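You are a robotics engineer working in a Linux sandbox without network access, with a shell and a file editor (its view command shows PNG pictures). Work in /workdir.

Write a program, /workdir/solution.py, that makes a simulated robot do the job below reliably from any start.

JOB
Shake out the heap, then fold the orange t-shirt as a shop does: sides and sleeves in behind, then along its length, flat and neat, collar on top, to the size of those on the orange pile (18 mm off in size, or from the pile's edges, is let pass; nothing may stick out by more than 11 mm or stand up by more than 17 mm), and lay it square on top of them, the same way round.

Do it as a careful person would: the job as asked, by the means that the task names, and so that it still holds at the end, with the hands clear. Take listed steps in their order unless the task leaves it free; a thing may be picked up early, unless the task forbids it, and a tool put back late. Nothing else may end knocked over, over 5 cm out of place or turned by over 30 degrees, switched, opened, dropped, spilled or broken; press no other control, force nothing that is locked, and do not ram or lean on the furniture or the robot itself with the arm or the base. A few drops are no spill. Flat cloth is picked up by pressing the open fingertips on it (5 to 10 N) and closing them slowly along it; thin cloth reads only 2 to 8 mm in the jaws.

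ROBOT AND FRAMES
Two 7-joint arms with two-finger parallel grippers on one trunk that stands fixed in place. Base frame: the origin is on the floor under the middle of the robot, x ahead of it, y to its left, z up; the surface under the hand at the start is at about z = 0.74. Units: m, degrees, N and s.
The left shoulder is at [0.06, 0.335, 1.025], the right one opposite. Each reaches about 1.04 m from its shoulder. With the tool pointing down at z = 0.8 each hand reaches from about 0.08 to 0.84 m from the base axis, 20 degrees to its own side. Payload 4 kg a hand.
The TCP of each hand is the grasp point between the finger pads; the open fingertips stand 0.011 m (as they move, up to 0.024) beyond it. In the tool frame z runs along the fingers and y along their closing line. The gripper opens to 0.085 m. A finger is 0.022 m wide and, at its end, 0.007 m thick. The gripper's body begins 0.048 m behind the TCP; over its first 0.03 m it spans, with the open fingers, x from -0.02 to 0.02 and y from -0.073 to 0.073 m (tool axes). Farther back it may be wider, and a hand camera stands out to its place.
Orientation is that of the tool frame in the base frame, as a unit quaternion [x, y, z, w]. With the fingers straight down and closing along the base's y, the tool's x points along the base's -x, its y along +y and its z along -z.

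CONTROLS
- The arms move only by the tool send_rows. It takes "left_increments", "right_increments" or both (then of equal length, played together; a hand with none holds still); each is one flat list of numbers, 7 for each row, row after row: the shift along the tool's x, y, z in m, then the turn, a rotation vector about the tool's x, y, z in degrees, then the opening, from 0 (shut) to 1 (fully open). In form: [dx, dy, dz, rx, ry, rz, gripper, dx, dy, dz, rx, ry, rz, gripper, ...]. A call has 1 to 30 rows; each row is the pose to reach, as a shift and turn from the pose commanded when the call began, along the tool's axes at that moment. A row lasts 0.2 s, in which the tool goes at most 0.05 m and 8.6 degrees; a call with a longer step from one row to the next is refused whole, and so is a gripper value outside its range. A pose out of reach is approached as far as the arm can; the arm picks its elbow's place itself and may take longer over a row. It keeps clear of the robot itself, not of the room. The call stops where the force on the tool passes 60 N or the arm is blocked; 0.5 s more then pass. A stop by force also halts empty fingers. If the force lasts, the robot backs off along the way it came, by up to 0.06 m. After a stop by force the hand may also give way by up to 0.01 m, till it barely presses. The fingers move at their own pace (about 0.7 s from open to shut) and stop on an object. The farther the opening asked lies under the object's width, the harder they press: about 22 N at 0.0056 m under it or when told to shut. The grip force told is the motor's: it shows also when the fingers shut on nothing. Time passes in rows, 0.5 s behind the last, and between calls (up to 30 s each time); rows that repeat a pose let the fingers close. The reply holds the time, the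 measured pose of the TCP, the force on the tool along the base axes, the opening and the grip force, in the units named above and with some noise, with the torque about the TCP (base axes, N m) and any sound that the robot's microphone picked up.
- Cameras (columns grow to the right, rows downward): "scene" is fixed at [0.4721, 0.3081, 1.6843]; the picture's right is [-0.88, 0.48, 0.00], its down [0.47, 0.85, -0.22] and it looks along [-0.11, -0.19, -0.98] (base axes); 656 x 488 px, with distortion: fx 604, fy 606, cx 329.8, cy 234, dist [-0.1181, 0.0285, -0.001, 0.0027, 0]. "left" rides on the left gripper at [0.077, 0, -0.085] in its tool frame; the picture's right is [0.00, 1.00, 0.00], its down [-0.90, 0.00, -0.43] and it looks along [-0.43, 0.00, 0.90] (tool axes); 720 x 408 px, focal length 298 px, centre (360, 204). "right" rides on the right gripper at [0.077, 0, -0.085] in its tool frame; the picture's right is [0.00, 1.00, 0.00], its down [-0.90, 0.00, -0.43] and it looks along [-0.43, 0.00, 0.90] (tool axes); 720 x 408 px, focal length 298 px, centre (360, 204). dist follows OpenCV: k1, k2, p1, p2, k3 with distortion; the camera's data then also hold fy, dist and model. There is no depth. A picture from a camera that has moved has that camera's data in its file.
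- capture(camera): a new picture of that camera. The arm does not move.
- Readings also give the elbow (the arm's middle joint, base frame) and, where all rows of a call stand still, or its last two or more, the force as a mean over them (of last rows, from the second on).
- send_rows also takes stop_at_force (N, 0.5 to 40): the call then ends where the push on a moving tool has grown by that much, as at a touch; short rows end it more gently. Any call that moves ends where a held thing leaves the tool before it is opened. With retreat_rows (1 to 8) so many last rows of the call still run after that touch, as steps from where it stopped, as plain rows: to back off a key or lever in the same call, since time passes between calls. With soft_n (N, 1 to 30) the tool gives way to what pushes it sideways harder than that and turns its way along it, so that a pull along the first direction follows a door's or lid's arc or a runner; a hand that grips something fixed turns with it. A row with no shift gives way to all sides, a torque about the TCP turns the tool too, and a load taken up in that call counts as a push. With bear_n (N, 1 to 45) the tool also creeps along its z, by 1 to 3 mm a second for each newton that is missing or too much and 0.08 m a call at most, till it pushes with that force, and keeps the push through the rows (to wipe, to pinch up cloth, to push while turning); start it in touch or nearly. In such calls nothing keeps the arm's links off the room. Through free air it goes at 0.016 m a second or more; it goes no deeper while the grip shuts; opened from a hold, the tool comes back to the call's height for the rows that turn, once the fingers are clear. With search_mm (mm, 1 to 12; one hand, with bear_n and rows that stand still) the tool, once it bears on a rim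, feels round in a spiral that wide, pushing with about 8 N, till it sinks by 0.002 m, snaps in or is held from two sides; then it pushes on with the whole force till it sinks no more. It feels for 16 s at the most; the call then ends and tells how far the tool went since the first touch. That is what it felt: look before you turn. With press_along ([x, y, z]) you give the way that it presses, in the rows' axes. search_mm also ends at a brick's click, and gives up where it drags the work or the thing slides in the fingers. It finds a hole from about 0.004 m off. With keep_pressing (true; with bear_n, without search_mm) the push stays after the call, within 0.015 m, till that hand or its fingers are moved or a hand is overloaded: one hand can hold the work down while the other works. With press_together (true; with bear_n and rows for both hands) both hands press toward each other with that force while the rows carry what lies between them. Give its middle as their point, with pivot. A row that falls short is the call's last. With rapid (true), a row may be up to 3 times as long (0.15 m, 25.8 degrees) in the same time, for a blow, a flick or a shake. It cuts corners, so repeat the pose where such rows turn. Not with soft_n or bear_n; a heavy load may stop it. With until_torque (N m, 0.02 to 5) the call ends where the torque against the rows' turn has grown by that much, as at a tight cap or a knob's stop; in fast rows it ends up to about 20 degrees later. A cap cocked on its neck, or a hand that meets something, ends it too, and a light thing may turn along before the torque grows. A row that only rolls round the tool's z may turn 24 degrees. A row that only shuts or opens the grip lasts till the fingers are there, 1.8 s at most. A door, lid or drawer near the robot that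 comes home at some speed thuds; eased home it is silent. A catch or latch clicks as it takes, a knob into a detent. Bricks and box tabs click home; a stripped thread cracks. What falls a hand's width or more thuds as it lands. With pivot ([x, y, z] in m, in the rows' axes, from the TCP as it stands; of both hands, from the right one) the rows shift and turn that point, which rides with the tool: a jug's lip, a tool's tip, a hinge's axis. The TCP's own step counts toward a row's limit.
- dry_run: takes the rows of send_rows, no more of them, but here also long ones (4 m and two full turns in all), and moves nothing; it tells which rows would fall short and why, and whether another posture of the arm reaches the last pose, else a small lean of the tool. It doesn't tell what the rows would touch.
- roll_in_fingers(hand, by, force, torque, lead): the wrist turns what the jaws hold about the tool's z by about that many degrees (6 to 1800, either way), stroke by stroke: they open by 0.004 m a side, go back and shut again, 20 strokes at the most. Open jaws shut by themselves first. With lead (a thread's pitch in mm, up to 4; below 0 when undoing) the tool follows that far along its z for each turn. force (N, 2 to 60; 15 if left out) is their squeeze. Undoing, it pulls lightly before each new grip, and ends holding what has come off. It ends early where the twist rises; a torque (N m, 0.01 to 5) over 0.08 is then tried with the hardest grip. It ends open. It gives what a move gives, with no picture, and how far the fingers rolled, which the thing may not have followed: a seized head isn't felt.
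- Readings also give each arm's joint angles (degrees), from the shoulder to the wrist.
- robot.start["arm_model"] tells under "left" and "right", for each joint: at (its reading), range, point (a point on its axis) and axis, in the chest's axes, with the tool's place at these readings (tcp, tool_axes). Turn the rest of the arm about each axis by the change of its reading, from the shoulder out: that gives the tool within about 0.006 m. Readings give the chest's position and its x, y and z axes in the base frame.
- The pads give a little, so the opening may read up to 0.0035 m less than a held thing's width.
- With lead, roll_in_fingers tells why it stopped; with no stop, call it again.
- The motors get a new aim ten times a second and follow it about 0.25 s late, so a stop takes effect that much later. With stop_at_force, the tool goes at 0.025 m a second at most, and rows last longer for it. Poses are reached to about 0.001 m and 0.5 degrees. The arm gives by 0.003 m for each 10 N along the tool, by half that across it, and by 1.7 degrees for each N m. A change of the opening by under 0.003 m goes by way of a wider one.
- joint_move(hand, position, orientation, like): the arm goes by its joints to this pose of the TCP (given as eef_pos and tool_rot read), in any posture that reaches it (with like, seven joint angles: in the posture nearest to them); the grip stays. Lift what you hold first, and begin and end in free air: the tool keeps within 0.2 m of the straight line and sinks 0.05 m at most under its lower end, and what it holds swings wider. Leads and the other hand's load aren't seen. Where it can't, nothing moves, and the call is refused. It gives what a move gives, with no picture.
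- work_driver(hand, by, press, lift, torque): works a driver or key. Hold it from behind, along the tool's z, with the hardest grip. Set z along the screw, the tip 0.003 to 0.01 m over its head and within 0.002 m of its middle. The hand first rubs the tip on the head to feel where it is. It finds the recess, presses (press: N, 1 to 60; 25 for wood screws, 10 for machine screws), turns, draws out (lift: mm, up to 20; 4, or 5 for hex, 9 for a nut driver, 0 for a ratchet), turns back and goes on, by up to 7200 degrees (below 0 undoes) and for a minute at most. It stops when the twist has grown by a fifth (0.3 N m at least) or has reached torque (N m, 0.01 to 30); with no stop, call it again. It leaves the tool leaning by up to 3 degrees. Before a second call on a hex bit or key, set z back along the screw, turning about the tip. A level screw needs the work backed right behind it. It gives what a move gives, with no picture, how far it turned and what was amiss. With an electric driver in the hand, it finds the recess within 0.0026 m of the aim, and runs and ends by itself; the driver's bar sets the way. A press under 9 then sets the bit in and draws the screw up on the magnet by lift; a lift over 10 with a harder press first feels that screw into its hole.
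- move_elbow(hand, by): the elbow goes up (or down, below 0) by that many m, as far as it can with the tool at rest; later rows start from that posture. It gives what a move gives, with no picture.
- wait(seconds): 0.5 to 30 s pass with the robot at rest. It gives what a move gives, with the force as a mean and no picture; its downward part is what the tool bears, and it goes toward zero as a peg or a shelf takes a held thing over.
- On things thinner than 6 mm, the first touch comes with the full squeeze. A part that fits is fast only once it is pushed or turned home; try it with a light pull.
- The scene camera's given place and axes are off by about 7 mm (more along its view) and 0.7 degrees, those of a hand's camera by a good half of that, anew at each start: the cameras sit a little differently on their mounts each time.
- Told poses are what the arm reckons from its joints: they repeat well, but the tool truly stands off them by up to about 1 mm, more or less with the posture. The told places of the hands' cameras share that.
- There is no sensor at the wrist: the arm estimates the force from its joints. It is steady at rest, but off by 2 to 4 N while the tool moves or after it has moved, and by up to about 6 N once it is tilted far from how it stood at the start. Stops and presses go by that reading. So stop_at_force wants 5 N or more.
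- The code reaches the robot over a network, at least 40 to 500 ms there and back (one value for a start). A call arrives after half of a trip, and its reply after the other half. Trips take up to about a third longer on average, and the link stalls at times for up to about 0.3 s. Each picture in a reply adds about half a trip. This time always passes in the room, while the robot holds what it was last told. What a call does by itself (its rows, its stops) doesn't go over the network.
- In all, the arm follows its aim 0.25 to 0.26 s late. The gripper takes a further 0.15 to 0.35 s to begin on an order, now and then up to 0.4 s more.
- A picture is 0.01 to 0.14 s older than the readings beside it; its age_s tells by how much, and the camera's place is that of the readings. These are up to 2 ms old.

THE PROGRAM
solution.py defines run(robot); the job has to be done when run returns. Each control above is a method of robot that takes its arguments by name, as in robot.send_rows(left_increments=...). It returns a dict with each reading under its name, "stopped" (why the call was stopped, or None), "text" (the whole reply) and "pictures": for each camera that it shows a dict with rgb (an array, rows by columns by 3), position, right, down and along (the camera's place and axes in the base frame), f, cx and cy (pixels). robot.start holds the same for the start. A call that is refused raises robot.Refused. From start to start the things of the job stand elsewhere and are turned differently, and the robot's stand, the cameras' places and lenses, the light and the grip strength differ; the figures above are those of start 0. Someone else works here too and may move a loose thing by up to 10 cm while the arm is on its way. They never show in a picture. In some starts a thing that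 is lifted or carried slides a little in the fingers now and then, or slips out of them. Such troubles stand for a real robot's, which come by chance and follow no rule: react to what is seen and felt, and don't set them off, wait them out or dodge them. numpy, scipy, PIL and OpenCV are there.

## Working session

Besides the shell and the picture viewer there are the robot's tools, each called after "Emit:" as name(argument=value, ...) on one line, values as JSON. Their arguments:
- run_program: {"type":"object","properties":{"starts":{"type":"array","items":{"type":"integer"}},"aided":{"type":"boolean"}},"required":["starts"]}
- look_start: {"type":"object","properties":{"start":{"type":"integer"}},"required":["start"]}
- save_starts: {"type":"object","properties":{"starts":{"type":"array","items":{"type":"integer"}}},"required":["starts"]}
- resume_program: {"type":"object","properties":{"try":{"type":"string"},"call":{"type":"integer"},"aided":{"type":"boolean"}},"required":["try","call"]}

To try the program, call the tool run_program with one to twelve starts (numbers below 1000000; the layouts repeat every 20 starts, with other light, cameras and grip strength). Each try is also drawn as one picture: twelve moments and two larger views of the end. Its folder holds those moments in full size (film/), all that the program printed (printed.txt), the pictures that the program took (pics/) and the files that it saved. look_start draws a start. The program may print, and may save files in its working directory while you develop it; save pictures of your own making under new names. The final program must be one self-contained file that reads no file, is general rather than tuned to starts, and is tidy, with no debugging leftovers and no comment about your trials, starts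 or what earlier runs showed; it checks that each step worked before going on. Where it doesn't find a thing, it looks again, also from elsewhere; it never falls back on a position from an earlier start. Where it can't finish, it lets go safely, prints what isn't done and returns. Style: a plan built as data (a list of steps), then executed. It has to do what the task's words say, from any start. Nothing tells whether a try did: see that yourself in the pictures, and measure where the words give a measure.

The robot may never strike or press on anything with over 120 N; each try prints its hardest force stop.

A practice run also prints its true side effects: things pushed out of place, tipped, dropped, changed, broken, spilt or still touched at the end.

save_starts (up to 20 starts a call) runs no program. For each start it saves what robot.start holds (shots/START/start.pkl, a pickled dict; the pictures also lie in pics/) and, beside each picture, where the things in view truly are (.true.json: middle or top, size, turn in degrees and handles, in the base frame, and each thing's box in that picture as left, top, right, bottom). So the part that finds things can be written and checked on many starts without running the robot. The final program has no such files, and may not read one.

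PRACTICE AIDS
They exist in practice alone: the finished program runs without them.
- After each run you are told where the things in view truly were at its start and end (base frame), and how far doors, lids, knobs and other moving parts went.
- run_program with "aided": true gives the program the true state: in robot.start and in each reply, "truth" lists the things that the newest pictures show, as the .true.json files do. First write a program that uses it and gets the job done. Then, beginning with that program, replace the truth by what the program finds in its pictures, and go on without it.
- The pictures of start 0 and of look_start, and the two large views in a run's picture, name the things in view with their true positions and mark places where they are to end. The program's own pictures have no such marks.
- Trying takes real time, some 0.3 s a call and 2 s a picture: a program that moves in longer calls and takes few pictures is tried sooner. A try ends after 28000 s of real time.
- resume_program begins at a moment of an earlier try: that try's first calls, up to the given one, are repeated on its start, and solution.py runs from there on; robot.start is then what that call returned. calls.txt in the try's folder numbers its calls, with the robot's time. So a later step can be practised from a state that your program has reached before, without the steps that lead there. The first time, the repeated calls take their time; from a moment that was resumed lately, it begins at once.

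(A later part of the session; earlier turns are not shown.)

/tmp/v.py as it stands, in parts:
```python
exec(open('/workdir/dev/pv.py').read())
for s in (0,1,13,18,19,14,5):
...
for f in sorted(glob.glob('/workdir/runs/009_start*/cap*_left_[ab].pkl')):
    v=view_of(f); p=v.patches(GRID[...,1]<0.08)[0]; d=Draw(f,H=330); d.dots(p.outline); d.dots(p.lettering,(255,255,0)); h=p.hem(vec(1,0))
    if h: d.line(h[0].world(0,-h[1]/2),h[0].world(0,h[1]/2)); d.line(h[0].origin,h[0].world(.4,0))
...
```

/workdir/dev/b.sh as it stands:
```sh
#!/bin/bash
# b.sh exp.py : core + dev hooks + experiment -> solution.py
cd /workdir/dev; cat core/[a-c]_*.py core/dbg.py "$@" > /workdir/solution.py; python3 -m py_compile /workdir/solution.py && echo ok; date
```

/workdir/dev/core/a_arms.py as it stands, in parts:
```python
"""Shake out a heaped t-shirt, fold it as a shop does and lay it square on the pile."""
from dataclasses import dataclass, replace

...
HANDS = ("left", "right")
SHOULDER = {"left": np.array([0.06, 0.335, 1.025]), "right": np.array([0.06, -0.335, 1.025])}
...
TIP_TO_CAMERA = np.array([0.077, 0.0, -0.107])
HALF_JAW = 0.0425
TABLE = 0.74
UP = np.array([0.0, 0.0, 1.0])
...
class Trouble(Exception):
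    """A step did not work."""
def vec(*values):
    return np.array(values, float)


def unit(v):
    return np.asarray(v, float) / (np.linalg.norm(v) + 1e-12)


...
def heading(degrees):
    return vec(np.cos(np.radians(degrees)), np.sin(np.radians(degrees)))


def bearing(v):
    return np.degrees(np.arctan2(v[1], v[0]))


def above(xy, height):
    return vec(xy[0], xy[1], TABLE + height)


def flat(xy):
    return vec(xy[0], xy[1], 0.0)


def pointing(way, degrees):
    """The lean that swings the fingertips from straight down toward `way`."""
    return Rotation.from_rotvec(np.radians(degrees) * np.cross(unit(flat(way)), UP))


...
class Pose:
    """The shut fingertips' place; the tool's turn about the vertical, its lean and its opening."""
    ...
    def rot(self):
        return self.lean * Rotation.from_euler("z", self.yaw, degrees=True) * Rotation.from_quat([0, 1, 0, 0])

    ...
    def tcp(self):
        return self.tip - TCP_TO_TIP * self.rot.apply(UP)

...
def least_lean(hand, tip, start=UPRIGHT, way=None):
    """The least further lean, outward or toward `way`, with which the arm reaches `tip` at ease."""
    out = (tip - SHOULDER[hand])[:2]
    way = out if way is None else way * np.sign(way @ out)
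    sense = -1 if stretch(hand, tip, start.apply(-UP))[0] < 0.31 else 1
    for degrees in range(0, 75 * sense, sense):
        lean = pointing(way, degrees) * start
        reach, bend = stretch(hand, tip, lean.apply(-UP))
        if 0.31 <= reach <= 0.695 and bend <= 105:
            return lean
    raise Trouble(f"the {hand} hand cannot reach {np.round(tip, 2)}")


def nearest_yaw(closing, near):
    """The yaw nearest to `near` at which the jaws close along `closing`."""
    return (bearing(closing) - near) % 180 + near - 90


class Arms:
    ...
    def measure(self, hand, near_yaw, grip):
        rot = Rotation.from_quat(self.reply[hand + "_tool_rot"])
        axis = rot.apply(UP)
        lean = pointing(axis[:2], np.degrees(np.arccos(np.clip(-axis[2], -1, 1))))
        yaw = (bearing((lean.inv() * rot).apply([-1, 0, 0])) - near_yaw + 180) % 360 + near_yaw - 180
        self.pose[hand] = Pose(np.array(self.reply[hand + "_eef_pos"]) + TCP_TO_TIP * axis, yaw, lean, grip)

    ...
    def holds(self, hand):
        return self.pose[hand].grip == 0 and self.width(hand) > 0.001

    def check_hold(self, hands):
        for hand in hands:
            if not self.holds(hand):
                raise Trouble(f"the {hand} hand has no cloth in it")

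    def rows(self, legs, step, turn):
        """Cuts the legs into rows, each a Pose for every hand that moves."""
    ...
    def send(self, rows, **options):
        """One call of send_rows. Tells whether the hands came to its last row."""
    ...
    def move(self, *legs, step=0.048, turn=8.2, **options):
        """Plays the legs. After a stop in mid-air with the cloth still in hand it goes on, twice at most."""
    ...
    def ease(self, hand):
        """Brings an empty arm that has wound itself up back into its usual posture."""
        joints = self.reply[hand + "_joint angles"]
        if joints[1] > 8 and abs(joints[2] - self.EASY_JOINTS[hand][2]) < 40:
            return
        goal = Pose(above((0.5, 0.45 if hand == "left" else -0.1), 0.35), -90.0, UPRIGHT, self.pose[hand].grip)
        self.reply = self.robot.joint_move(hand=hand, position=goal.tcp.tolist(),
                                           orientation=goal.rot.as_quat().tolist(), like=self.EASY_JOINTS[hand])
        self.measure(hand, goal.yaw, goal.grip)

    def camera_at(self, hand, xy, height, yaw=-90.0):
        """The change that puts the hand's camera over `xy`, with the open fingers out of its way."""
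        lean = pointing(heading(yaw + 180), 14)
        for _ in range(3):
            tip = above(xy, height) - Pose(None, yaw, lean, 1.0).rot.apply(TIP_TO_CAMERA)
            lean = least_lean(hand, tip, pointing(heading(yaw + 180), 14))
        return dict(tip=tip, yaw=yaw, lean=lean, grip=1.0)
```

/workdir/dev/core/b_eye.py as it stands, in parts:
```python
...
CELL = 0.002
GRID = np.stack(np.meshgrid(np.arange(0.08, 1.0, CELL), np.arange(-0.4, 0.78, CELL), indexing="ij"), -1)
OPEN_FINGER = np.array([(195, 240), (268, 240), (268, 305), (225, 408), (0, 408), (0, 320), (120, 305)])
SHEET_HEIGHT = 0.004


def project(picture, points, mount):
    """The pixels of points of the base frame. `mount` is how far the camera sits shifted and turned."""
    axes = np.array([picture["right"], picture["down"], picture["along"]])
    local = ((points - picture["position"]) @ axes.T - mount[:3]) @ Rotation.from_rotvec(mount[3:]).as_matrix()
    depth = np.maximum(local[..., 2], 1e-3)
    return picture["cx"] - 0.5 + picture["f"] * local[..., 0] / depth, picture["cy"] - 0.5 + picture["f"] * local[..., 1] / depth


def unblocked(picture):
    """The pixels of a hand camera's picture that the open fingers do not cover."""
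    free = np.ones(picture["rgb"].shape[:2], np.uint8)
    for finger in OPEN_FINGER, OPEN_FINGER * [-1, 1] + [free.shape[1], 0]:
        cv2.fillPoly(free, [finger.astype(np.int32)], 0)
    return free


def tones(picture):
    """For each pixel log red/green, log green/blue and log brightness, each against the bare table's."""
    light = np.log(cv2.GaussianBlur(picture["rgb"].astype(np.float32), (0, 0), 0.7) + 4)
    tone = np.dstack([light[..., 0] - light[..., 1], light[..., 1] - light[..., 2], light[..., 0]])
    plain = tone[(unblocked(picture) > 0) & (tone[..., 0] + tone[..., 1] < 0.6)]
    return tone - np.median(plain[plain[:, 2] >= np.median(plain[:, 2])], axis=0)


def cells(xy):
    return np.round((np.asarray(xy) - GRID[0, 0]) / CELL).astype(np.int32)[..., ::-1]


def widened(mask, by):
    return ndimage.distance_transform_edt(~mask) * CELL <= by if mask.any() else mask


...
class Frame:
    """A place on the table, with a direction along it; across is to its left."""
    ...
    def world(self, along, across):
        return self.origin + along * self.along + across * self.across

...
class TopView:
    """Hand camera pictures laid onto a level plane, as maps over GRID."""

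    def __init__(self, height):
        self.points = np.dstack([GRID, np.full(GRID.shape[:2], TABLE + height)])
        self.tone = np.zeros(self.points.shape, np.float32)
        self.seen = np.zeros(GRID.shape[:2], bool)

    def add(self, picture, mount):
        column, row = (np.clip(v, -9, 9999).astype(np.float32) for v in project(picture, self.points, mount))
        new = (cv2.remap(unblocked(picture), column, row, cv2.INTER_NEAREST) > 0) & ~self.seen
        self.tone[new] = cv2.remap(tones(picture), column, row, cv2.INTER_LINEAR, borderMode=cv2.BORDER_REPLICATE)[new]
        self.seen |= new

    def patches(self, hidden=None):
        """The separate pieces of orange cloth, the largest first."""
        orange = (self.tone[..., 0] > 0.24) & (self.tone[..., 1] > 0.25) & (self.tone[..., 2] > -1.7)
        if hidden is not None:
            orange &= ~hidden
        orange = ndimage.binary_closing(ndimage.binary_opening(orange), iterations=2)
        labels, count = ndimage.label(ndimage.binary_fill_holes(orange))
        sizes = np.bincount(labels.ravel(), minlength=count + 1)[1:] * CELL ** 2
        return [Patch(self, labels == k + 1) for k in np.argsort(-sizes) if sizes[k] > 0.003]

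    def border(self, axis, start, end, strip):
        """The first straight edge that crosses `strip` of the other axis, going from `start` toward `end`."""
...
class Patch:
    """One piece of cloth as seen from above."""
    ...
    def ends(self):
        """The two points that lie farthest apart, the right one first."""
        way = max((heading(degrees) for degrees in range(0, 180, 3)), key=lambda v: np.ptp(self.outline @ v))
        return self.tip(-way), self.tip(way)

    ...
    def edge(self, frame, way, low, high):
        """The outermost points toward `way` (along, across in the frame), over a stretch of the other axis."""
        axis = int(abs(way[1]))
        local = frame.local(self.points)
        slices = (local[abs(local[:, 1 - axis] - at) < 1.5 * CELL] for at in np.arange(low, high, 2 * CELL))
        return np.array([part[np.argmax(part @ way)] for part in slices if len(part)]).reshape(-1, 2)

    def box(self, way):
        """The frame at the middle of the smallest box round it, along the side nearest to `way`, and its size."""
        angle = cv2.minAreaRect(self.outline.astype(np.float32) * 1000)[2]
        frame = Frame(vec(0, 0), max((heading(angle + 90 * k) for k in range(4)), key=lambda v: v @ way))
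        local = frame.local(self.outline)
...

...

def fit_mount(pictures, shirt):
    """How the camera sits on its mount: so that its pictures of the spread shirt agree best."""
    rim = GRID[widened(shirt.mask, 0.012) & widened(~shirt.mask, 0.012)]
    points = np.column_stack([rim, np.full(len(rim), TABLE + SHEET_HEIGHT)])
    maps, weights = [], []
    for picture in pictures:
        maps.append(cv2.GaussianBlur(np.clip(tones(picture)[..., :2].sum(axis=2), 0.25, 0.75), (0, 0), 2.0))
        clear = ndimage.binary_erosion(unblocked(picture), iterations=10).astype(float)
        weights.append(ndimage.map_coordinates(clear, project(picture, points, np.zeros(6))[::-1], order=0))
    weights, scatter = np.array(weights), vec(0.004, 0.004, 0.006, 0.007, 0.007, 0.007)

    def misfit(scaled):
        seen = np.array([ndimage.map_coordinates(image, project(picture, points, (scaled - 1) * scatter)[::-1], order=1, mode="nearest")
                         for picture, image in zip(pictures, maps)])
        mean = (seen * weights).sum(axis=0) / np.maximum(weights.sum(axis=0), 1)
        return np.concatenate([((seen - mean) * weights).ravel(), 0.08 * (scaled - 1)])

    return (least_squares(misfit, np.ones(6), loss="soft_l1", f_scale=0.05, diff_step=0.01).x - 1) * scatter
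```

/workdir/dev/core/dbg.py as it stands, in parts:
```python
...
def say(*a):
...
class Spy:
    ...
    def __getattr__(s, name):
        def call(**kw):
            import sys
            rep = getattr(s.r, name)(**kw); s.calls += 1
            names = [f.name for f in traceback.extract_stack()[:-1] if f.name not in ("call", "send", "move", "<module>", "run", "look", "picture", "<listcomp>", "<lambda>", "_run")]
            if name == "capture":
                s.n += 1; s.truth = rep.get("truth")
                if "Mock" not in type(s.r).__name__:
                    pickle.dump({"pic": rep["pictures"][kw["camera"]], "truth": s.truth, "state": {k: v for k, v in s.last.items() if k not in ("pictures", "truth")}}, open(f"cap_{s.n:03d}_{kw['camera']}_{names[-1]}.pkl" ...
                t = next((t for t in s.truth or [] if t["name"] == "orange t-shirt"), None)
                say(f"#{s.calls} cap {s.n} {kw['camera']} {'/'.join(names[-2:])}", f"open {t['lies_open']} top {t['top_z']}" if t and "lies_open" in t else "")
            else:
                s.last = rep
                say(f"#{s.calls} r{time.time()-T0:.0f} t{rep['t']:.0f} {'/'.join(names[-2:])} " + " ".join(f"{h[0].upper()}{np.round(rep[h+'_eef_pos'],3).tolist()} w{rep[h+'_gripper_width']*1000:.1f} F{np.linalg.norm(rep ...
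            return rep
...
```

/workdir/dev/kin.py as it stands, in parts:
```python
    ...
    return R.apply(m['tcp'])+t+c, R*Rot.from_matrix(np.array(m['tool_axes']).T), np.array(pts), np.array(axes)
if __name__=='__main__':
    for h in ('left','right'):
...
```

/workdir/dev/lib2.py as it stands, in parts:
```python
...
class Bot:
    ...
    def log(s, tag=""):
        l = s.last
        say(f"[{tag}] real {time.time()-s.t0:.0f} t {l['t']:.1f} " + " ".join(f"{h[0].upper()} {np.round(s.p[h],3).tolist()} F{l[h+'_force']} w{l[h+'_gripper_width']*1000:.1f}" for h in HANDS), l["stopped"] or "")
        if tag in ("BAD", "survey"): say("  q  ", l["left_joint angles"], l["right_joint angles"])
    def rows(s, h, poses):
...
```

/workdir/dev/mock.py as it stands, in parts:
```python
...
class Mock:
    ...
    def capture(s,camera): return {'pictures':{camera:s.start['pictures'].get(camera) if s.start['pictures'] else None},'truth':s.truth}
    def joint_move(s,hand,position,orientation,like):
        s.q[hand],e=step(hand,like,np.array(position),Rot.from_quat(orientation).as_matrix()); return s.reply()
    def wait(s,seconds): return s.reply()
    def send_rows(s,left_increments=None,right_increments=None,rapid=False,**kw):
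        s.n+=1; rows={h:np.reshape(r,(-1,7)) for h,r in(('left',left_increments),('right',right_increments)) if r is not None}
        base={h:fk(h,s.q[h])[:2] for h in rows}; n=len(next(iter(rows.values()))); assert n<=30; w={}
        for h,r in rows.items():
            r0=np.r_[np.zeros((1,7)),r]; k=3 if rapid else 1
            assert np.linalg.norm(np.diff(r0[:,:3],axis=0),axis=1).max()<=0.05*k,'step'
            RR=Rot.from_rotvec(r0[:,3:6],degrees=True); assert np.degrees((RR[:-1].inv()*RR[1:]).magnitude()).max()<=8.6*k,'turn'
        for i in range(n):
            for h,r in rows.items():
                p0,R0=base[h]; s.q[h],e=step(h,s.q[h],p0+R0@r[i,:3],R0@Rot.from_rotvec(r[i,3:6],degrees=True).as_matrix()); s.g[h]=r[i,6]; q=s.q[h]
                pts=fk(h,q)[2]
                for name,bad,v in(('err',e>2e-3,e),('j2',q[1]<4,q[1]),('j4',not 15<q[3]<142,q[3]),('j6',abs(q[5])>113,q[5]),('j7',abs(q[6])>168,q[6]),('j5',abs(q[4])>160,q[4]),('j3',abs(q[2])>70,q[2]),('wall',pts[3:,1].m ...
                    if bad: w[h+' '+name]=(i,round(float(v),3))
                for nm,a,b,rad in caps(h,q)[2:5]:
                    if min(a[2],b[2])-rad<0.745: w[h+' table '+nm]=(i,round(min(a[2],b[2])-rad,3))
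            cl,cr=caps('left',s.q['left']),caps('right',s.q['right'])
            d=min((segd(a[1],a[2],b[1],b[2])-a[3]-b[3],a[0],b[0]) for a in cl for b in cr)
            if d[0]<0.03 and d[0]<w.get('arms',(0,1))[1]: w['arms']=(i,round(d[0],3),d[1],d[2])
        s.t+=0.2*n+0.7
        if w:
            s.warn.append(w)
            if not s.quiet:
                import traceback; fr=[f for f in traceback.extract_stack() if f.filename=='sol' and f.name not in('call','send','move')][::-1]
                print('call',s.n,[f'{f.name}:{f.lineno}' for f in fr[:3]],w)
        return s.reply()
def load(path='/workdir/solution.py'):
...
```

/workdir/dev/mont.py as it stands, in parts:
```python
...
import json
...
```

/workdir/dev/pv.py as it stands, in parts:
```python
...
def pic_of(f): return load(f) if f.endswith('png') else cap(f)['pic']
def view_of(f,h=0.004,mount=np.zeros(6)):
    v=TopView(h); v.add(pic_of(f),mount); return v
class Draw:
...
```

View /workdir/tmp/a.jpg

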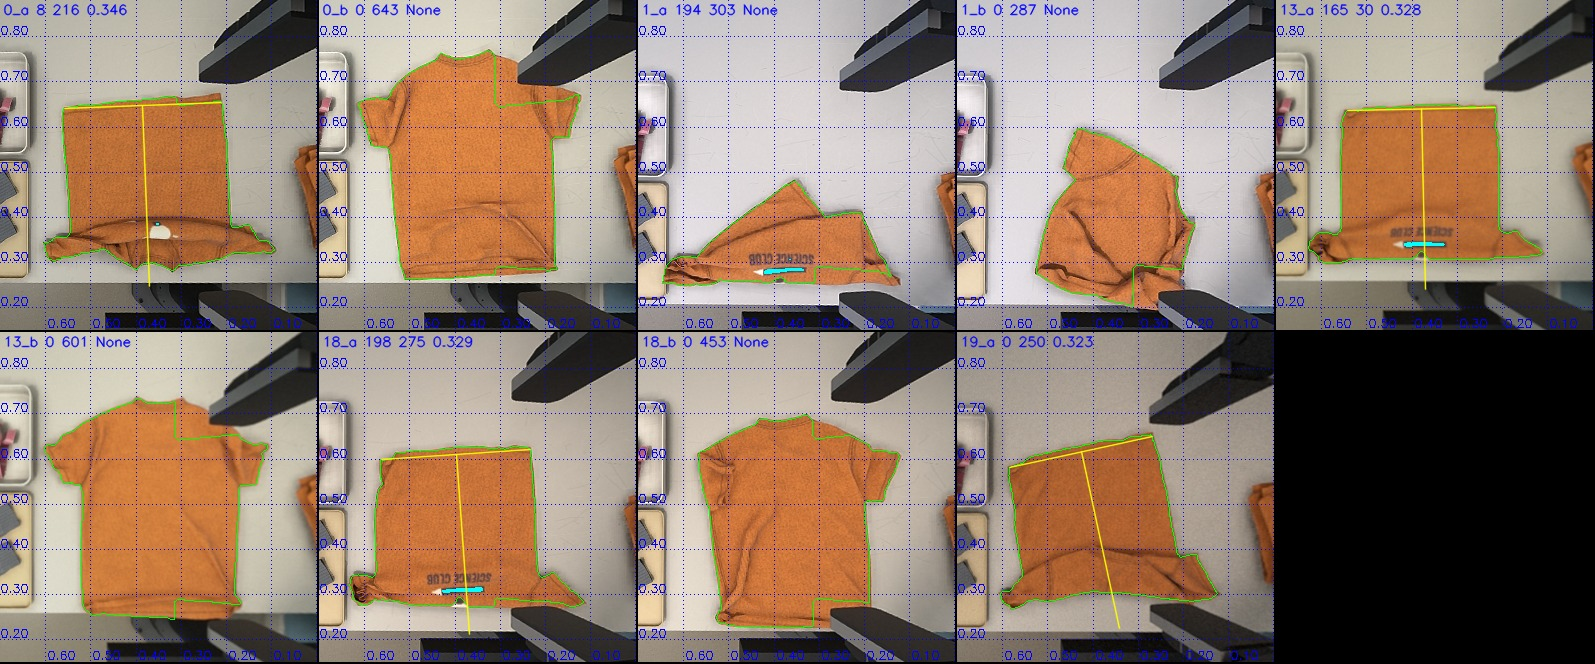

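```bash
cd /workdir/dev; python3 - <<'E'
s=open('core/b_eye.py').read()
a=s.index('def project('); b=s.index('def cells(')
s=s[:a]+'''class Photo:
    """A hand camera's picture. Its tones are log red/green, green/blue and brightness against the bare table."""

    def __init__(self, picture):
        self.camera = picture
        light = np.log(cv2.GaussianBlur(picture["rgb"].astype(np.float32), (0, 0), 0.7) + 4)
        tone = np.dstack([light[..., 0] - light[..., 1], light[..., 1] - light[..., 2], light[..., 0]])
        near_fingers = np.zeros(tone.shape[:2], np.uint8)
        for finger in OPEN_FINGER, OPEN_FINGER * [-1, 1] + [tone.shape[1], 0]:
            cv2.fillPoly(near_fingers, [finger.astype(np.int32)], 1)
        plain = tone[(near_fingers == 0) & (tone[..., 0] + tone[..., 1] < 0.6)]
        self.tone = tone - np.median(plain[plain[:, 2] >= np.median(plain[:, 2])], axis=0)
        fingers = (near_fingers > 0) & (self.tone[..., 2] < -0.8) & ~is_orange(self.tone)
        self.free = ~ndimage.binary_dilation(ndimage.binary_opening(fingers), iterations=5)

    def pixels(self, points, mount):
        """The rows and columns of points of the base frame. `mount` is how far the camera sits shifted and turned."""
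        camera = self.camera
        axes = np.array([camera["right"], camera["down"], camera["along"]])
        local = ((points - camera["position"]) @ axes.T - mount[:3]) @ Rotation.from_rotvec(mount[3:]).as_matrix()
        scale = camera["f"] / np.maximum(local[..., 2], 1e-3)
        return camera["cy"] - 0.5 + scale * local[..., 1], camera["cx"] - 0.5 + scale * local[..., 0]


def is_orange(tone):
    return (tone[..., 0] > 0.24) & (tone[..., 1] > 0.25) & (tone[..., 2] > -1.7)


'''+s[s.index('def widened('):]
s=s.replace('''    def add(self, picture, mount):
        column, row = (np.clip(v, -9, 9999).astype(np.float32) for v in project(picture, self.points, mount))
        new = (cv2.remap(unblocked(picture), column, row, cv2.INTER_NEAREST) > 0) & ~self.seen
        self.tone[new] = cv2.remap(tones(picture), column, row, cv2.INTER_LINEAR, borderMode=cv2.BORDER_REPLICATE)[new]
''','''    def add(self, photo, mount):
        row, column = (np.clip(v, -9, 9999).astype(np.float32) for v in photo.pixels(self.points, mount))
        new = (cv2.remap(photo.free.astype(np.uint8), column, row, cv2.INTER_NEAREST) > 0) & ~self.seen
        self.tone[new] = cv2.remap(photo.tone, column, row, cv2.INTER_LINEAR, borderMode=cv2.BORDER_REPLICATE)[new]
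''')
s=s.replace('''        orange = (self.tone[..., 0] > 0.24) & (self.tone[..., 1] > 0.25) & (self.tone[..., 2] > -1.7)
        if hidden is not None:
            orange &= ~hidden
        orange = ndimage.binary_closing(ndimage.binary_opening(orange), iterations=2)
''','''        orange = ndimage.binary_closing(ndimage.binary_opening(is_orange(self.tone) & within), iterations=2)
''').replace('def patches(self, hidden=None)','def patches(self, within=True)')
s=s[:s.index('def fit_mount')]+'''def fit_mount(photos, shirt):
    """How the camera sits on its mount: so that its pictures of the spread shirt's outline agree best."""
    rim = GRID[widened(shirt.mask, 0.012) & widened(~shirt.mask, 0.012)]
    points = np.column_stack([rim, np.full(len(rim), TABLE + SHEET_HEIGHT)])
    maps = [cv2.GaussianBlur(np.clip(photo.tone[..., :2].sum(axis=2), 0.25, 0.75), (0, 0), 2.0) for photo in photos]
    weights = np.array([ndimage.map_coordinates(1.0 * ndimage.binary_erosion(photo.free, iterations=10),
                                                photo.pixels(points, np.zeros(6)), order=0) for photo in photos])

    def misfit(scaled):
        mount = (scaled - 1) * MOUNT_SCATTER
        seen = np.array([ndimage.map_coordinates(image, photo.pixels(points, mount), order=1, mode="nearest")
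                         for photo, image in zip(photos, maps)])
        mean = (seen * weights).sum(axis=0) / np.maximum(weights.sum(axis=0), 1)
        return np.concatenate([((seen - mean) * weights).ravel(), 0.08 * (scaled - 1)])

    return (least_squares(misfit, np.ones(6), loss="soft_l1", f_scale=0.1, diff_step=0.01).x - 1) * MOUNT_SCATTER
'''
s=s.replace('SHEET_HEIGHT = 0.004\n','MOUNT_SCATTER = np.array([0.004, 0.004, 0.006, 0.007, 0.007, 0.007])\nSHEET_HEIGHT = 0.004\n')
s=s.replace('[(195, 240), (268, 240), (268, 305), (225, 408), (0, 408), (0, 320), (120, 305)]','[(180, 230), (280, 230), (280, 310), (240, 408), (0, 408), (0, 300), (110, 290)]')
open('core/b_eye.py','w').write(s)
s=open('core/a_arms.py').read()
a=s.index('    def camera_at')
s=s[:a]+'''    def camera_at(self, hand, xy, height, yaw=-90.0):
        """The change that puts the hand's camera over `xy`, with the open fingers out of its way."""
        lean = tipped = pointing(heading(yaw + 180), 14)
        for _ in range(3):
            tip = above(xy, height) - Pose(None, yaw, lean, 1.0).rot.apply(TIP_TO_CAMERA)
            lean = least_lean(hand, tip, tipped)
        return dict(tip=tip, yaw=yaw, lean=lean, grip=1.0)
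'''
s=s.replace('''def nearest_yaw(''','''def level_lean(hand, tip, yaw):
    """The least lean that keeps both fingertips at the same height."""
    return least_lean(hand, tip, way=heading(yaw))


def nearest_yaw(''')
open('core/a_arms.py','w').write(s)
s=open('pv.py').read().replace('v.add(pic_of(f),mount)','v.add(Photo(pic_of(f)),mount)'); open('pv.py','w').write(s)
E
cat > core/c_1cloth.py <<'E'


# ---------------------------------------------------------------- handling cloth

FINGER_WIDTH = 0.022
NIP_OPENING = 0.45
NIP_HALF = NIP_OPENING * HALF_JAW
YAW_RANGE = {"left": (-290, -55), "right": (-250, 0)}


@dataclass
class Bite:
    """A place on the cloth's edge and the way out there; how much to take; how far the jaws may be turned off it."""
    edge: np.ndarray
    outward: np.ndarray
    depth: float = 0.028
    play: float = 15.0


def touch_offset(lean):
    """From the corner of a leaning finger that touches the table to the middle of its tip."""
    axis = lean.apply(-UP)
    side = np.linalg.norm(axis[:2])
    return min(1.0, 4 * side) * FINGER_WIDTH / 2 * (-axis[2] * unit(flat(axis)) + side * UP)


class Hands(Arms):
    """Takes up, shakes and lets go of cloth."""

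    def __init__(self, robot):
        super().__init__(robot)
        self.outer_finger = {}

    def holding(self):
        return [hand for hand in HANDS if self.holds(hand)]

    def span(self):
        return np.linalg.norm(self.tip("left") - self.tip("right"))

    def aim(self, hand, bite, tilt):
        """The pose of the open jaws on the table at a bite, and the side of the outer finger."""
        choices = []
        for turn in np.linspace(-bite.play, bite.play, 13):
            outward = heading(bearing(bite.outward) + turn)
            spot = above(bite.edge + (NIP_HALF - bite.depth) * outward, 0)
            yaw = nearest_yaw(outward, np.clip(bearing(spot - SHOULDER[hand]) - 180, -200, -100))
            try:
                lean = level_lean(hand, spot, yaw)
            except Trouble:
                continue
            angle = np.degrees(lean.magnitude())
            if angle <= 55:
                pose = Pose(spot + touch_offset(lean), yaw, pointing(-outward, tilt) * lean, NIP_OPENING)
                choices.append((angle + abs(turn) * 25 / max(bite.play, 1) + abs(turn) / 4, len(choices), pose, outward))
        if not choices:
            raise Trouble(f"the {hand} hand cannot pinch at {np.round(bite.edge, 2)}")
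        return min(choices)[2:]

    def nip(self, bites, force=7.0, tilt=0.0, start=0.012):
        """Presses the open fingertips on the cloth. The inner finger stays put while the outer one sweeps the edge to it."""
        poses, outward = {}, {}
        for hand, bite in bites.items():
            poses[hand], outward[hand] = self.aim(hand, bite, tilt)
            self.outer_finger[hand] = np.sign(poses[hand].rot.apply([0, 1, 0])[:2] @ outward[hand])
        self.move(*({hand: vars(replace(pose, tip=pose.tip + height * UP)) for hand, pose in poses.items()}
                    for height in (start + 0.05, start)))
        shut = {hand: dict(tip=self.tip(hand) - NIP_HALF * flat(outward[hand]), lean=self.pose[hand].lean, grip=0.0)
                for hand in bites}
        self.send(self.rows([{"rows": 4}, {"rows": 4, **shut}, {"rows": 2}], 0.04, 8), bear_n=force)
        self.check_hold(bites)

    def shifted(self, hand, by):
        return dict(tip=self.tip(hand) + by, lean=self.pose[hand].lean)

    def shake(self, by=0.06, times=2):
        hands = self.holding()
        self.move(*({hand: self.shifted(hand, -drop * UP) for hand in hands} for drop in (by, 0) * times),
                  step=0.14, rapid=True)

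    def release(self, hands, sweep=0.012):
        """Opens with the inner finger at rest, so that the outer one strokes the edge flat, and lifts."""
        outward = {hand: unit(flat(self.pose[hand].rot.apply([0, self.outer_finger[hand], 0]))) for hand in hands}
        away = {hand: (NIP_HALF + sweep) * outward[hand] for hand in hands}
        self.move({"rows": 4, **{hand: {**self.shifted(hand, NIP_HALF * outward[hand]), "grip": NIP_OPENING} for hand in hands}},
                  {"rows": 2, **{hand: self.shifted(hand, away[hand] + 0.003 * UP) for hand in hands}},
                  {hand: self.shifted(hand, away[hand] + 0.09 * UP) for hand in hands})

    def pull_taut(self, most):
        """Parts the hands until the cloth between them pulls, and gives the span with a little slack."""
        apart = unit(self.tip("left") - self.tip("right")) * max(0.0, most - self.span()) / 2
        self.send(self.rows([{"left": dict(tip=self.tip("left") + apart), "right": dict(tip=self.tip("right") - apart)}], 0.006, 8),
                  stop_at_force=6)
        self.check_hold(HANDS)
        return self.span() - 0.012


class Pair:
    """Poses of two hands that hold the ends of one edge of the cloth and keep it from twisting."""

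    def __init__(self, hands, span):
        self.span = span
        turn = bearing(hands.tip("left") - hands.tip("right")) - 90
        self.yaw = {hand: hands.pose[hand].yaw - turn for hand in HANDS}

    def at(self, frame, along, height, level=False):
        leg = {}
        for hand, side in zip(HANDS, (1, -1)):
            yaw = np.clip(self.yaw[hand] + bearing(frame.along), *YAW_RANGE[hand])
            leg[hand] = dict(tip=above(frame.world(along, side * self.span / 2), height), yaw=yaw)
            if level:
                lean = level_lean(hand, leg[hand]["tip"], yaw)
                leg[hand].update(tip=leg[hand]["tip"] + touch_offset(lean), lean=lean)
        return leg
E
cat > core/c_2job.py <<'E'


# ---------------------------------------------------------------- the job

AHEAD = vec(1, 0)
PILE_TOP = 0.04
PARK = {"right": dict(tip=above((0.47, -0.28), 0.25), yaw=-130.0, grip=NIP_OPENING)}


class Job:
    def __init__(self, robot):
        self.robot = robot
        self.hands = Hands(robot)
        self.mount = np.zeros(6)
        self.mount_known = False
        self.pile = self.pile_size = None
        self.lane = self.lane_width = None
        self.shirt = None

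    # ---- looking

    def photo(self, xy, height, yaw):
        self.hands.move({"left": self.hands.camera_at("left", xy, height, yaw), **PARK})
        return Photo(self.robot.capture(camera="left")["pictures"]["left"])

    def find(self, choose, plane, viewpoints):
        """Looks from one viewpoint after the other until `choose` finds a patch that has been seen all round."""
        view, patch = TopView(plane), None
        for viewpoint in viewpoints:
            view.add(self.photo(*viewpoint), self.mount)
            patch = choose(view)
            if patch and len(patch.out_of_sight) < 12:
                break
        if patch is None:
            raise Trouble("the cloth is not in sight")
        return patch

    def find_pile(self):
        def folded(view):
            for patch in view.patches(GRID[..., 1] < 0.25):
                size = patch.box(AHEAD)[1]
                if len(patch.lettering) > 100 and patch.area > 0.82 * size.prod() and 0.17 < min(size) and max(size) < 0.3:
                    return patch

        guess = self.pile.origin if self.pile else vec(0.44, -0.05)
        offsets = (0, 0.06), (0.12, 0.06), (-0.08, 0.0), (0.05, 0.2)
        patch = self.find(folded, PILE_TOP - 0.004, [(guess + offset, 0.44, -180) for offset in offsets])
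        self.pile, self.pile_size = patch.box(patch.points.mean(axis=0) - patch.lettering.mean(axis=0))

    def look(self, along=0.28, height=0.56, plane=SHEET_HEIGHT):
        """The shirt as it lies now."""
        off_pile = np.any(abs(self.pile.local(GRID)) > self.pile_size / 2 + 0.018, axis=-1)

        def in_lane(view):
            return max(view.patches(off_pile), default=None, key=lambda patch: np.sum(abs(self.lane.local(patch.points)[:, 1]) < 0.2))

        offsets = (0, 0.06), (0, -0.1), (0.12, 0.16), (-0.08, -0.2)
        self.shirt = self.find(in_lane, plane, [(self.lane.world(along + a, c), height, -90) for a, c in offsets])
        return self.shirt

    def survey(self):
        """Finds the pile, and the free lane of table between it and whatever stands on the left."""
        for hand in HANDS:
            self.hands.ease(hand)
        view = TopView(0)
        view.add(self.photo((0.45, 0.5), 0.56, -90), self.mount)
        near = view.border(0, 0.40, 0.2, (0.28, 0.58))
        left = view.border(1, 0.47, 0.68, (near + 0.03, near + 0.25))
        self.find_pile()
        beside = GRID[np.all(abs(self.pile.local(GRID)) < self.pile_size / 2 + 0.015, axis=-1)]
        right = max(beside[beside[:, 0] < max(near + 0.25, self.pile.origin[0]), 1])
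        self.lane = Frame(vec(near, min((left + right) / 2, right + 0.28)), AHEAD)
        self.lane_width = 2 * (left - self.lane.origin[1])

    def calibrate(self):
        if not self.mount_known:
            viewpoints = (0.16, 0.05, 0.56, -90), (0.3, 0.0, 0.42, -180), (0.36, -0.05, 0.56, -270)
            photos = [self.photo(self.lane.world(along, across), height, yaw) for along, across, height, yaw in viewpoints]
            self.mount, self.mount_known = fit_mount(photos, self.shirt), True

    # ---- shaking out

    def tip_bite(self, tip):
        return Bite(tip, self.shirt.outward(tip), depth=0.034, play=90)

    def draw_out(self):
        """Shakes the shirt out from the left hand and lays it down in a line, toward the left."""
        hands, lane = self.hands, self.lane
        hands.move({"left": dict(tip=hands.tip("left") + 0.1 * UP), **PARK},
                   {"left": dict(tip=above(lane.world(0.4, -0.14), 0.58), yaw=-180.0)})
        hands.shake(0.07)
        hands.move({"left": dict(tip=above(lane.world(0.49, -0.21), 0.5))},
                   {"left": dict(tip=above(lane.world(0.15, 0.2), 0.03))})
        hands.release(["left"])

    def lay_toward_robot(self):
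        """Shakes the shirt out between both hands and lays it down with the held edge nearest."""
        hands, lane = self.hands, self.lane
        pair = Pair(hands, hands.span() - 0.005)
        hands.move({hand: dict(tip=hands.tip(hand) + 0.12 * UP) for hand in HANDS}, pair.at(lane, 0.36, 0.5))
        pair.span = min(hands.pull_taut(min(pair.span + 0.12, 0.58)), self.lane_width - 0.04)
        hands.move(pair.at(lane, 0.36, 0.5))
        hands.shake()
        hands.move(pair.at(lane, 0.53, 0.46), {"rows": 2}, pair.at(lane, 0.53, 0.42), pair.at(lane, 0.17, 0.06),
                   pair.at(lane, 0.08, 0.012))
        hands.release(HANDS)

    def spread(self):
        """Hangs the shirt from its ends, then from what hung lowest, until it lands with a straight hem."""
        right, left = self.shirt.ends()
        for _ in range(4):
            self.hands.nip({"left": self.tip_bite(left), "right": self.tip_bite(right)})
            self.lay_toward_robot()
            shirt = self.look()
            if shirt.hem(AHEAD):
                return True
            left, right, lowest = (shirt.tip(way) for way in (vec(-0.5, 1), vec(-0.5, -1), AHEAD))
            if np.linalg.norm(lowest - left) < np.linalg.norm(lowest - right):
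                left = lowest
            else:
                right = lowest
        return False

    def shake_out(self):
        """Ends with the shirt face down and its hem farthest. Each round swaps its left and right, which turns it over."""
        self.look()
        for _ in range(8):
            self.hands.nip({"left": self.tip_bite(self.shirt.ends()[0])})
            self.draw_out()
            right, left = self.look().ends()
            if np.linalg.norm(left - right) > 0.47 and self.spread() and len(self.shirt.lettering) < 80:
                return
        raise Trouble("the shirt does not come out face down")

    def lay_flat(self):
        """Lifts the shirt by the corners of its hem and lays it down again, collar and sleeves first."""
        hands, lane = self.hands, self.lane
        self.calibrate()
        shirt = self.look()
        hem = shirt.hem(AHEAD)
        if not hem:
            raise Trouble("the hem does not lie straight")
        frame, width = hem
        bites = {}
        for hand, side in zip(HANDS, (-1, 1)):
            across = side * np.median(side * shirt.edge(frame, vec(0, side), 0.008, 0.03)[:, 1])
            along = np.median(shirt.edge(frame, vec(-1, 0), across - side * 0.025 - 0.015, across - side * 0.025 + 0.015)[:, 0])
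            bites[hand] = Bite(frame.world(along + 0.01, across), side * frame.across, play=10)
        hands.nip(bites, force=10, tilt=8)
        pair = Pair(hands, hands.span() + 0.005)
        hands.move({hand: dict(tip=hands.tip(hand) + vec(-0.04, 0, 0.12)) for hand in HANDS}, pair.at(lane, 0.3, 0.56))
        hands.shake()
        end = max(0.5, 0.72 - lane.origin[0])
        hands.move(pair.at(lane, 0.16, 0.53), pair.at(lane, end - 0.52, 0.51), {"rows": 5}, pair.at(lane, end - 0.48, 0.45),
                   pair.at(lane, end - 0.27, 0.24), pair.at(lane, end - 0.1, 0.05, level=True), pair.at(lane, end, 0.006, level=True))
        hands.release(HANDS)
        self.look()

    def let_go(self):
        held = self.hands.holding()
        if len(held) == 2:
            self.hands.move(*({hand: dict(tip=above(self.hands.tip(hand), 0.08)) for hand in held},))
        for hand in held:
            self.hands.move({hand: dict(tip=above(self.lane.world(0.25, 0.1 if hand == "left" else -0.12), 0.06))})
        self.hands.move({hand: dict(grip=NIP_OPENING) for hand in HANDS}, {"rows": 3},
                        {hand: dict(tip=above(self.hands.tip(hand), max(0.15, self.hands.tip(hand)[2] - TABLE))) for hand in HANDS})
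E
cat > x2.py <<'E'
def main(robot):
    j = Job(robot); j.survey(); say("lane", j.lane, j.lane_width, j.pile, j.pile_size)
    for k in range(3):
        try:
            j.shake_out(); j.lay_flat(); say("mount", j.mount.round(4).tolist()); break
        except Trouble as e:
            say("TROUBLE", e); j.let_go()
E
cat > m2.py <<'E'
"""kinematic check of the primitives on the arm mock, with made-up shirts"""
import sys,os; sys.path.insert(0,'/workdir/dev'); os.chdir('/workdir/tmp')
from mock import *
g=load(); globals().update({k:v for k,v in g.items() if not k.startswith('__')})
def patch(poly):
    m=np.zeros(GRID.shape[:2],np.uint8); cv2.fillPoly(m,[np.round((np.array(poly)-GRID[0,0])/CELL).astype(np.int32)[:,::-1]],1); v=TopView(0); v.seen[:]=True; return Patch(v,m>0)
def job(n,near,yc,pile):
    m=Mock(n); j=Job(m); j.lane=Frame(vec(near,yc),AHEAD); j.lane_width=0.56; j.pile=Frame(vec(*pile[:2]),heading(pile[2])); j.pile_size=vec(.234,.21)
    j.photo=lambda xy,h,yaw: j.hands.move({"left": j.hands.camera_at("left", xy, h, yaw), **PARK})
    for h in HANDS: j.hands.ease(h)
    return m,j
LAY=((1,.205,.35,(.37,-.07,3)),(14,.305,.31,(.543,-.087,6)),(5,.205,.37,(.414,-.054,27)),(3,.205,.35,(.393,-.039,-9)))
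if __name__=='__main__':
  for L in LAY:
    print('--',L); m,j=job(*L); W=j.lane.world
    j.photo((.45,.5),.56,-90)
    for o in (0, 0.06), (0.12, 0.06), (-0.08, 0.0), (0.05, 0.2): j.photo(j.pile.origin+o,.44,-180)
    for a,c in (0, 0.06), (0, -0.1), (0.12, 0.16), (-0.08, -0.2): j.photo(W(.28+a,c),.56,-90)
    for tip,out in ((W(.25,-.12),vec(0,-1)),(W(.08,-.25),vec(0,-1)),(W(.45,-.17),unit(vec(1,-1)))):
        j.hands.nip({'left':Bite(tip,out,.034,90)}); j.draw_out(); j.photo(W(.28,.06),.56,-90)
    for l,r in ((W(.15,.2),W(.48,-.2)),(W(.08,.25),W(.42,-.08)),(W(.42,.08),W(.08,-.25)),(W(.08,.2),W(.56,-.14))):
        try: j.hands.nip({'left':Bite(l,unit(l-r),.034,90),'right':Bite(r,unit(r-l),.034,90)})
        except Trouble as e: print(e); continue
        j.lay_toward_robot(); j.photo(W(.28,.06),.56,-90)
    for along, across, height, yaw in (0.16, 0.05, 0.56, -90), (0.3, 0.0, 0.42, -180), (0.36, -0.05, 0.56, -270): j.photo(W(along,across),height,yaw)
    j.mount_known=True
    def look(): j.photo(W(.28,.06),.56,-90); return patch([W(.44,.17),W(.45,-.17),W(.1,-.17),W(.1,.17)])
    j.look=look; j.lay_flat(); print('t',m.t)
E
sh b.sh x2.py; python3 m2.py; sed -i 's/v.patches(GRID\[...,1\]<0.08)/v.patches(GRID[...,1]>0.08)/' /tmp/v.py; python3 /tmp/v.py | cut -c1-60
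```

```text
ok
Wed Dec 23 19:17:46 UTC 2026
-- (1, 0.205, 0.35, (0.37, -0.07, 3))
call 2 [] {'left j2': (8, 3.865)}
call 5 [] {'left j2': (4, -0.004)}
call 6 [] {'left j2': (4, 3.55)}
call 19 ['draw_out:577'] {'left j2': (10, 3.885)}
call 60 ['lay_toward_robot:588'] {'left j3': (10, -70.995)}
call 63 ['shake:452', 'lay_toward_robot:591'] {'left j3': (2, -70.585)}
call 67 [] {'left j2': (2, 2.373)}
call 68 [] {'left j2': (9, 3.215)}
call 75 ['lay_flat:642'] {'left j2': (17, 2.213)}
call 76 ['lay_flat:642'] {'right j3': (0, 73.172)}
call 77 ['release:459', 'lay_flat:644'] {'right j3': (7, 71.27)}
t 223.20000000000007
-- (14, 0.305, 0.31, (0.543, -0.087, 6))
0 edge 0.254 tray 0.632 [0.03, 0.029] | [ 6. -2.] -0.2 [0.23
1 edge 0.204 tray 0.632 [0.03, 0.027] | [-0. -2.] -0.1 [0.23
13 edge 0.258 tray 0.624 [0.028, 0.028] | [-1.  2.] -1.6 [0.
18 edge 0.218 tray 0.638 [0.031, 0.025] | [ 0. -0.] -1.0 [0.
19 edge 0.216 tray 0.628 [0.029, 0.026] | [-3.  5.] -1.5 [0.
14 edge 0.306 tray 0.588 [0.028, 0.026] | [-4.  0.] -1.6 [0.
5 edge 0.214 tray 0.638 [0.032, 0.03] | [6. 3.] -0.0 [0.234 Traceback (most recent call last):
  File "/workdir/dev/m2.py", line 28, in <module>
    j.look=look; j.lay_flat(); print('t',m.t)
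                 ~~~~~~~~~~^^
  File "sol", line 643, in lay_flat
  File "sol", line 486, in at
  File "sol", line 107, in level_lean
  File "sol", line 102, in least_lean
Trouble: the right hand cannot reach [0.8  0.17 0.75]
```

```bash
cd /workdir/dev; python3 - <<'E'
import pickle
for s in range(20):
    d=pickle.load(open(f'/workdir/shots/{s}/start.pkl','rb')); print(s,[round(v) for v in d['left_joint angles'][:3]],[round(v) for v in d['right_joint angles'][:3]],end=' | ')
s=open('core/c_1cloth.py').read()
a=s.index('    def aim('); b=s.index('    def nip(')
s=s[:a]+'''    def aim(self, hand, bite, tilt):
        """The pose of the open jaws on the table at a bite, and the way to the outer finger."""
        near = np.clip(bearing(bite.edge - SHOULDER[hand][:2]) - 180, -200, -100)
        yaw = nearest_yaw(bite.outward, near)
        pose = touching(hand, above(bite.edge + (NIP_HALF - bite.depth) * bite.outward, 0), yaw, bite.play)
        outward = heading(bearing(bite.outward) + pose.yaw - yaw)
        return replace(pose, lean=pointing(-outward, tilt) * pose.lean), outward

'''+s[b:]
a=s.index('def touch_offset'); b=s.index('class Hands')
s=s[:a]+'''def touching(hand, spot, yaw, play):
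    """The easiest pose within `play` of `yaw` in which both fingertips touch a level surface at `spot`."""
    choices = {}
    for turn in np.linspace(-play, play, 13):
        try:
            lean = level_lean(hand, spot, yaw + turn)
        except Trouble:
            continue
        angle, axis = lean.magnitude(), lean.apply(-UP)
        if angle < 1.0 and YAW_RANGE[hand][0] <= yaw + turn <= YAW_RANGE[hand][1]:
            corner = min(1.0, 4 * angle) * FINGER_WIDTH / 2 * (np.cos(angle) * unit(flat(axis)) + np.sin(angle) * UP)
            choices[np.degrees(angle) + abs(turn) * (0.25 + 25 / play)] = Pose(spot + corner, yaw + turn, lean, NIP_OPENING)
    if not choices:
        raise Trouble(f"the {hand} hand cannot touch the table at {np.round(spot[:2], 2)}")
    return choices[min(choices)]


'''+s[b:]
s=s.replace('''                lean = level_lean(hand, leg[hand]["tip"], yaw)
                leg[hand].update(tip=leg[hand]["tip"] + touch_offset(lean), lean=lean)
''','''                leg[hand] = {**vars(touching(hand, leg[hand]["tip"], yaw, 24)), "grip": 0.0}
''')
open('core/c_1cloth.py','w').write(s)
s=open('core/a_arms.py').read()
s=s.replace('0.31 <= reach <= 0.695','0.31 <= reach <= 0.7')
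s=s.replace('if joints[1] > 8 and abs(joints[2] - self.EASY_JOINTS[hand][2]) < 40:','if joints[1] > 0 and abs(joints[2] - self.EASY_JOINTS[hand][2]) < 50:')
open('core/a_arms.py','w').write(s)
s=open('core/c_2job.py').read()
s=s.replace('along=0.28,','along=0.3,').replace('self.photo((0.45, 0.5)','self.photo((0.51, 0.5)').replace('(0.16, 0.05, 0.56, -90), (0.3, 0.0, 0.42, -180), (0.36, -0.05, 0.56, -270)','(0.42, 0.05, 0.56, -90), (0.22, 0.0, 0.4, -180), (0.32, -0.05, 0.56, -270)')
s=s.replace('(-0.08, -0.2)','(0.0, -0.22)').replace('(0.12, 0.06), (-0.08, 0.0), (0.05, 0.2)','(0.12, 0.06), (-0.08, -0.04), (0.05, 0.15)')
s=s.replace('''        self.hands.move({"left": self.hands.camera_at("left", xy, height, yaw), **PARK})
''','''        for hand in HANDS:
            self.hands.ease(hand)
        self.hands.move({"left": self.hands.camera_at("left", xy, height, yaw), **PARK})
''').replace('''        for hand in HANDS:
            self.hands.ease(hand)
        view = TopView(0)''','''        view = TopView(0)''')
open('core/c_2job.py','w').write(s)
s=open('m2.py').read()
s=s.replace('''    j.photo=lambda xy,h,yaw: j.hands.move({"left": j.hands.camera_at("left", xy, h, yaw), **PARK})
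    for h in HANDS: j.hands.ease(h)
''','''    g['Photo']=lambda p:None
''').replace('W(.28','W(.3').replace('(.45,.5)','(.51,.5)').replace('(0.16, 0.05, 0.56, -90), (0.3, 0.0, 0.42, -180), (0.36, -0.05, 0.56, -270)','(0.42, 0.05, 0.56, -90), (0.22, 0.0, 0.4, -180), (0.32, -0.05, 0.56, -270)').replace('(-0.08, -0.2)','(0.0, -0.22)').replace('(0.12, 0.06), (-0.08, 0.0), (0.05, 0.2)','(0.12, 0.06), (-0.08, -0.04), (0.05, 0.15)')
open('m2.py','w').write(s)
s=open('mock.py').read().replace("('j2',q[1]<4,q[1])","('j2',q[1]<0,q[1])").replace("        s.q[hand],e=step(hand,like","        print('ease',hand,s.q[hand].round()); s.q[hand],e=step(hand,like"); open('mock.py','w').write(s)
E
sh b.sh x2.py; python3 m2.py
```

```text
0 [1, 14, 36] [49, 21, 4] | 1 [-2, 11, 32] [54, 30, 3] | 2 [-14, 4, 21] [50, 24, 0] | 3 [-7, 28, 39] [49, 21, 3] | 4 [-20, 2, 14] [50, 26, 0] | 5 [-114, -14, -71] [49, 23, 1] | 6 [-5, 29, 39] [49, 25, 0] | 7 [-13, 24, 32] [49, 24, 0] | 8 [-7, 18, 34] [47, 22, 0] | 9 [-10, 26, 35] [46, 38, 0] | 10 [-31, 20, 14] [53, 26, 4] | 11 [-6, 23, 33] [54, 29, 2] | 12 [-9, 7, 28] [47, 36, 3] | 13 [8, 10, 38] [48, 37, 4] | 14 [-3, 32, 33] [47, 19, 3] | 15 [-5, 12, 29] [45, 22, -2] | 16 [-6, 29, 37] [47, 23, -1] | 17 [-34, 19, 7] [47, 21, 0] | 18 [-27, -1, 2] [52, 26, 2] | 19 [23, 13, 56] [47, 38, 0] | ok
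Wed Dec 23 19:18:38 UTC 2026
-- (1, 0.205, 0.35, (0.37, -0.07, 3))
ease left [-87.  32. -47. 113.  32.  48.  24.]
call 68 ['photo:511'] {'left j2': (11, -8.862)}
ease left [-40.  -9. -29. 116.  -8.  58.  14.]
call 75 ['lay_flat:640'] {'left j2': (16, -2.968)}
call 76 ['lay_flat:640'] {'right j3': (0, 70.86)}
call 77 ['release:458', 'lay_flat:642'] {'right j3': (1, 70.028)}
ease right [ 70.  77.  69.  49. -37.  45. -42.]
t 224.80000000000007
-- (14, 0.305, 0.31, (0.543, -0.087, 6))
ease left [-67.  35. -40. 106.  29.  50.  12.]
call 75 ['lay_flat:640'] {'left j2': (14, -1.521)}
ease right [ 63.  78.  65.  49. -35.  32. -37.]
t 224.80000000000004
-- (5, 0.205, 0.37, (0.414, -0.054, 27))
ease left [-114.  -14.  -71.  105.  -14.   80. -134.]
ease left [-84.  32. -40. 110.  28.  48.  30.]
call 68 ['photo:511'] {'left j2': (11, -8.873)}
ease left [-51.  -9. -34. 116. -10.  58.  21.]
call 75 ['lay_flat:640'] {'left j2': (16, -1.358)}
ease right [ 70.  77.  67.  48. -36.  42. -40.]
t 225.00000000000009
-- (3, 0.205, 0.35, (0.393, -0.039, -9))
ease left [-91.  36. -54. 113.  37.  50.  17.]
call 68 ['photo:511'] {'left j2': (11, -8.2)}
ease left [ -9.  -8.  -4. 117.  -2.  57.   7.]
call 75 ['lay_flat:640'] {'left j2': (16, -2.968)}
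call 76 ['lay_flat:640'] {'right j3': (0, 70.069)}
ease right [ 70.  77.  69.  49. -36.  45. -43.]
t 225.40000000000006
```

```bash
cd /workdir/dev; python3 - <<'E'
for f in ('core/c_2job.py','m2.py'):
    s=open(f).read().replace('(0.22, 0.0, 0.4, -180), (0.32, -0.05, 0.56, -270)','(0.33, 0.0, 0.4, -180), (0.3, -0.05, 0.56, -270)'); open(f,'w').write(s)
s=open('core/a_arms.py').read()
s=s.replace('[hand][2]) < 50:','[hand][2]) < 60:')
s=s.replace('''        self.reply = self.robot.joint_move(hand=hand, position=goal.tcp.tolist(),
                                           orientation=goal.rot.as_quat().tolist(), like=self.EASY_JOINTS[hand])
        self.measure(hand, goal.yaw, goal.grip)
''','''        with suppress(self.robot.Refused):
            self.reply = self.robot.joint_move(hand=hand, position=goal.tcp.tolist(),
                                               orientation=goal.rot.as_quat().tolist(), like=self.EASY_JOINTS[hand])
            self.measure(hand, goal.yaw, goal.grip)
''').replace('from dataclasses','from contextlib import suppress\nfrom dataclasses')
open('core/a_arms.py','w').write(s)
s=open('core/dbg.py').read()
s=s.replace('"look", "picture",','"picture", "photo", "find", "_run_code", "main",').replace('{names[-1]}.pkl','{(names or [0])[-1]}.pkl').replace("'/'.join(names[-2:])","'/'.join(names[-3:])")
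open('core/dbg.py','w').write(s)
E
sh b.sh x2.py; python3 m2.py | grep -v '^t' | head -20
```

```text
ok
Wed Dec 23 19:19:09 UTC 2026
-- (1, 0.205, 0.35, (0.37, -0.07, 3))
ease left [-96.  41. -65. 113.  46.  56.   8.]
call 75 ['lay_flat:642'] {'left j2': (16, -2.945)}
call 76 ['lay_flat:642'] {'right j3': (0, 70.868)}
call 77 ['release:460', 'lay_flat:644'] {'right j3': (1, 70.037)}
-- (14, 0.305, 0.31, (0.543, -0.087, 6))
ease left [-31.  29. -53.  84.  29.  66. -25.]
call 75 ['lay_flat:642'] {'left j2': (14, -1.459)}
-- (5, 0.205, 0.37, (0.414, -0.054, 27))
ease left [-114.  -14.  -71.  105.  -14.   80. -134.]
ease left [-96.  43. -64. 110.  46.  58.  11.]
call 75 ['lay_flat:642'] {'left j2': (16, -1.34)}
-- (3, 0.205, 0.35, (0.393, -0.039, -9))
ease left [-91.  36. -54. 113.  37.  50.  17.]
call 75 ['lay_flat:642'] {'left j2': (16, -2.945)}
call 76 ['lay_flat:642'] {'right j3': (0, 70.085)}
```

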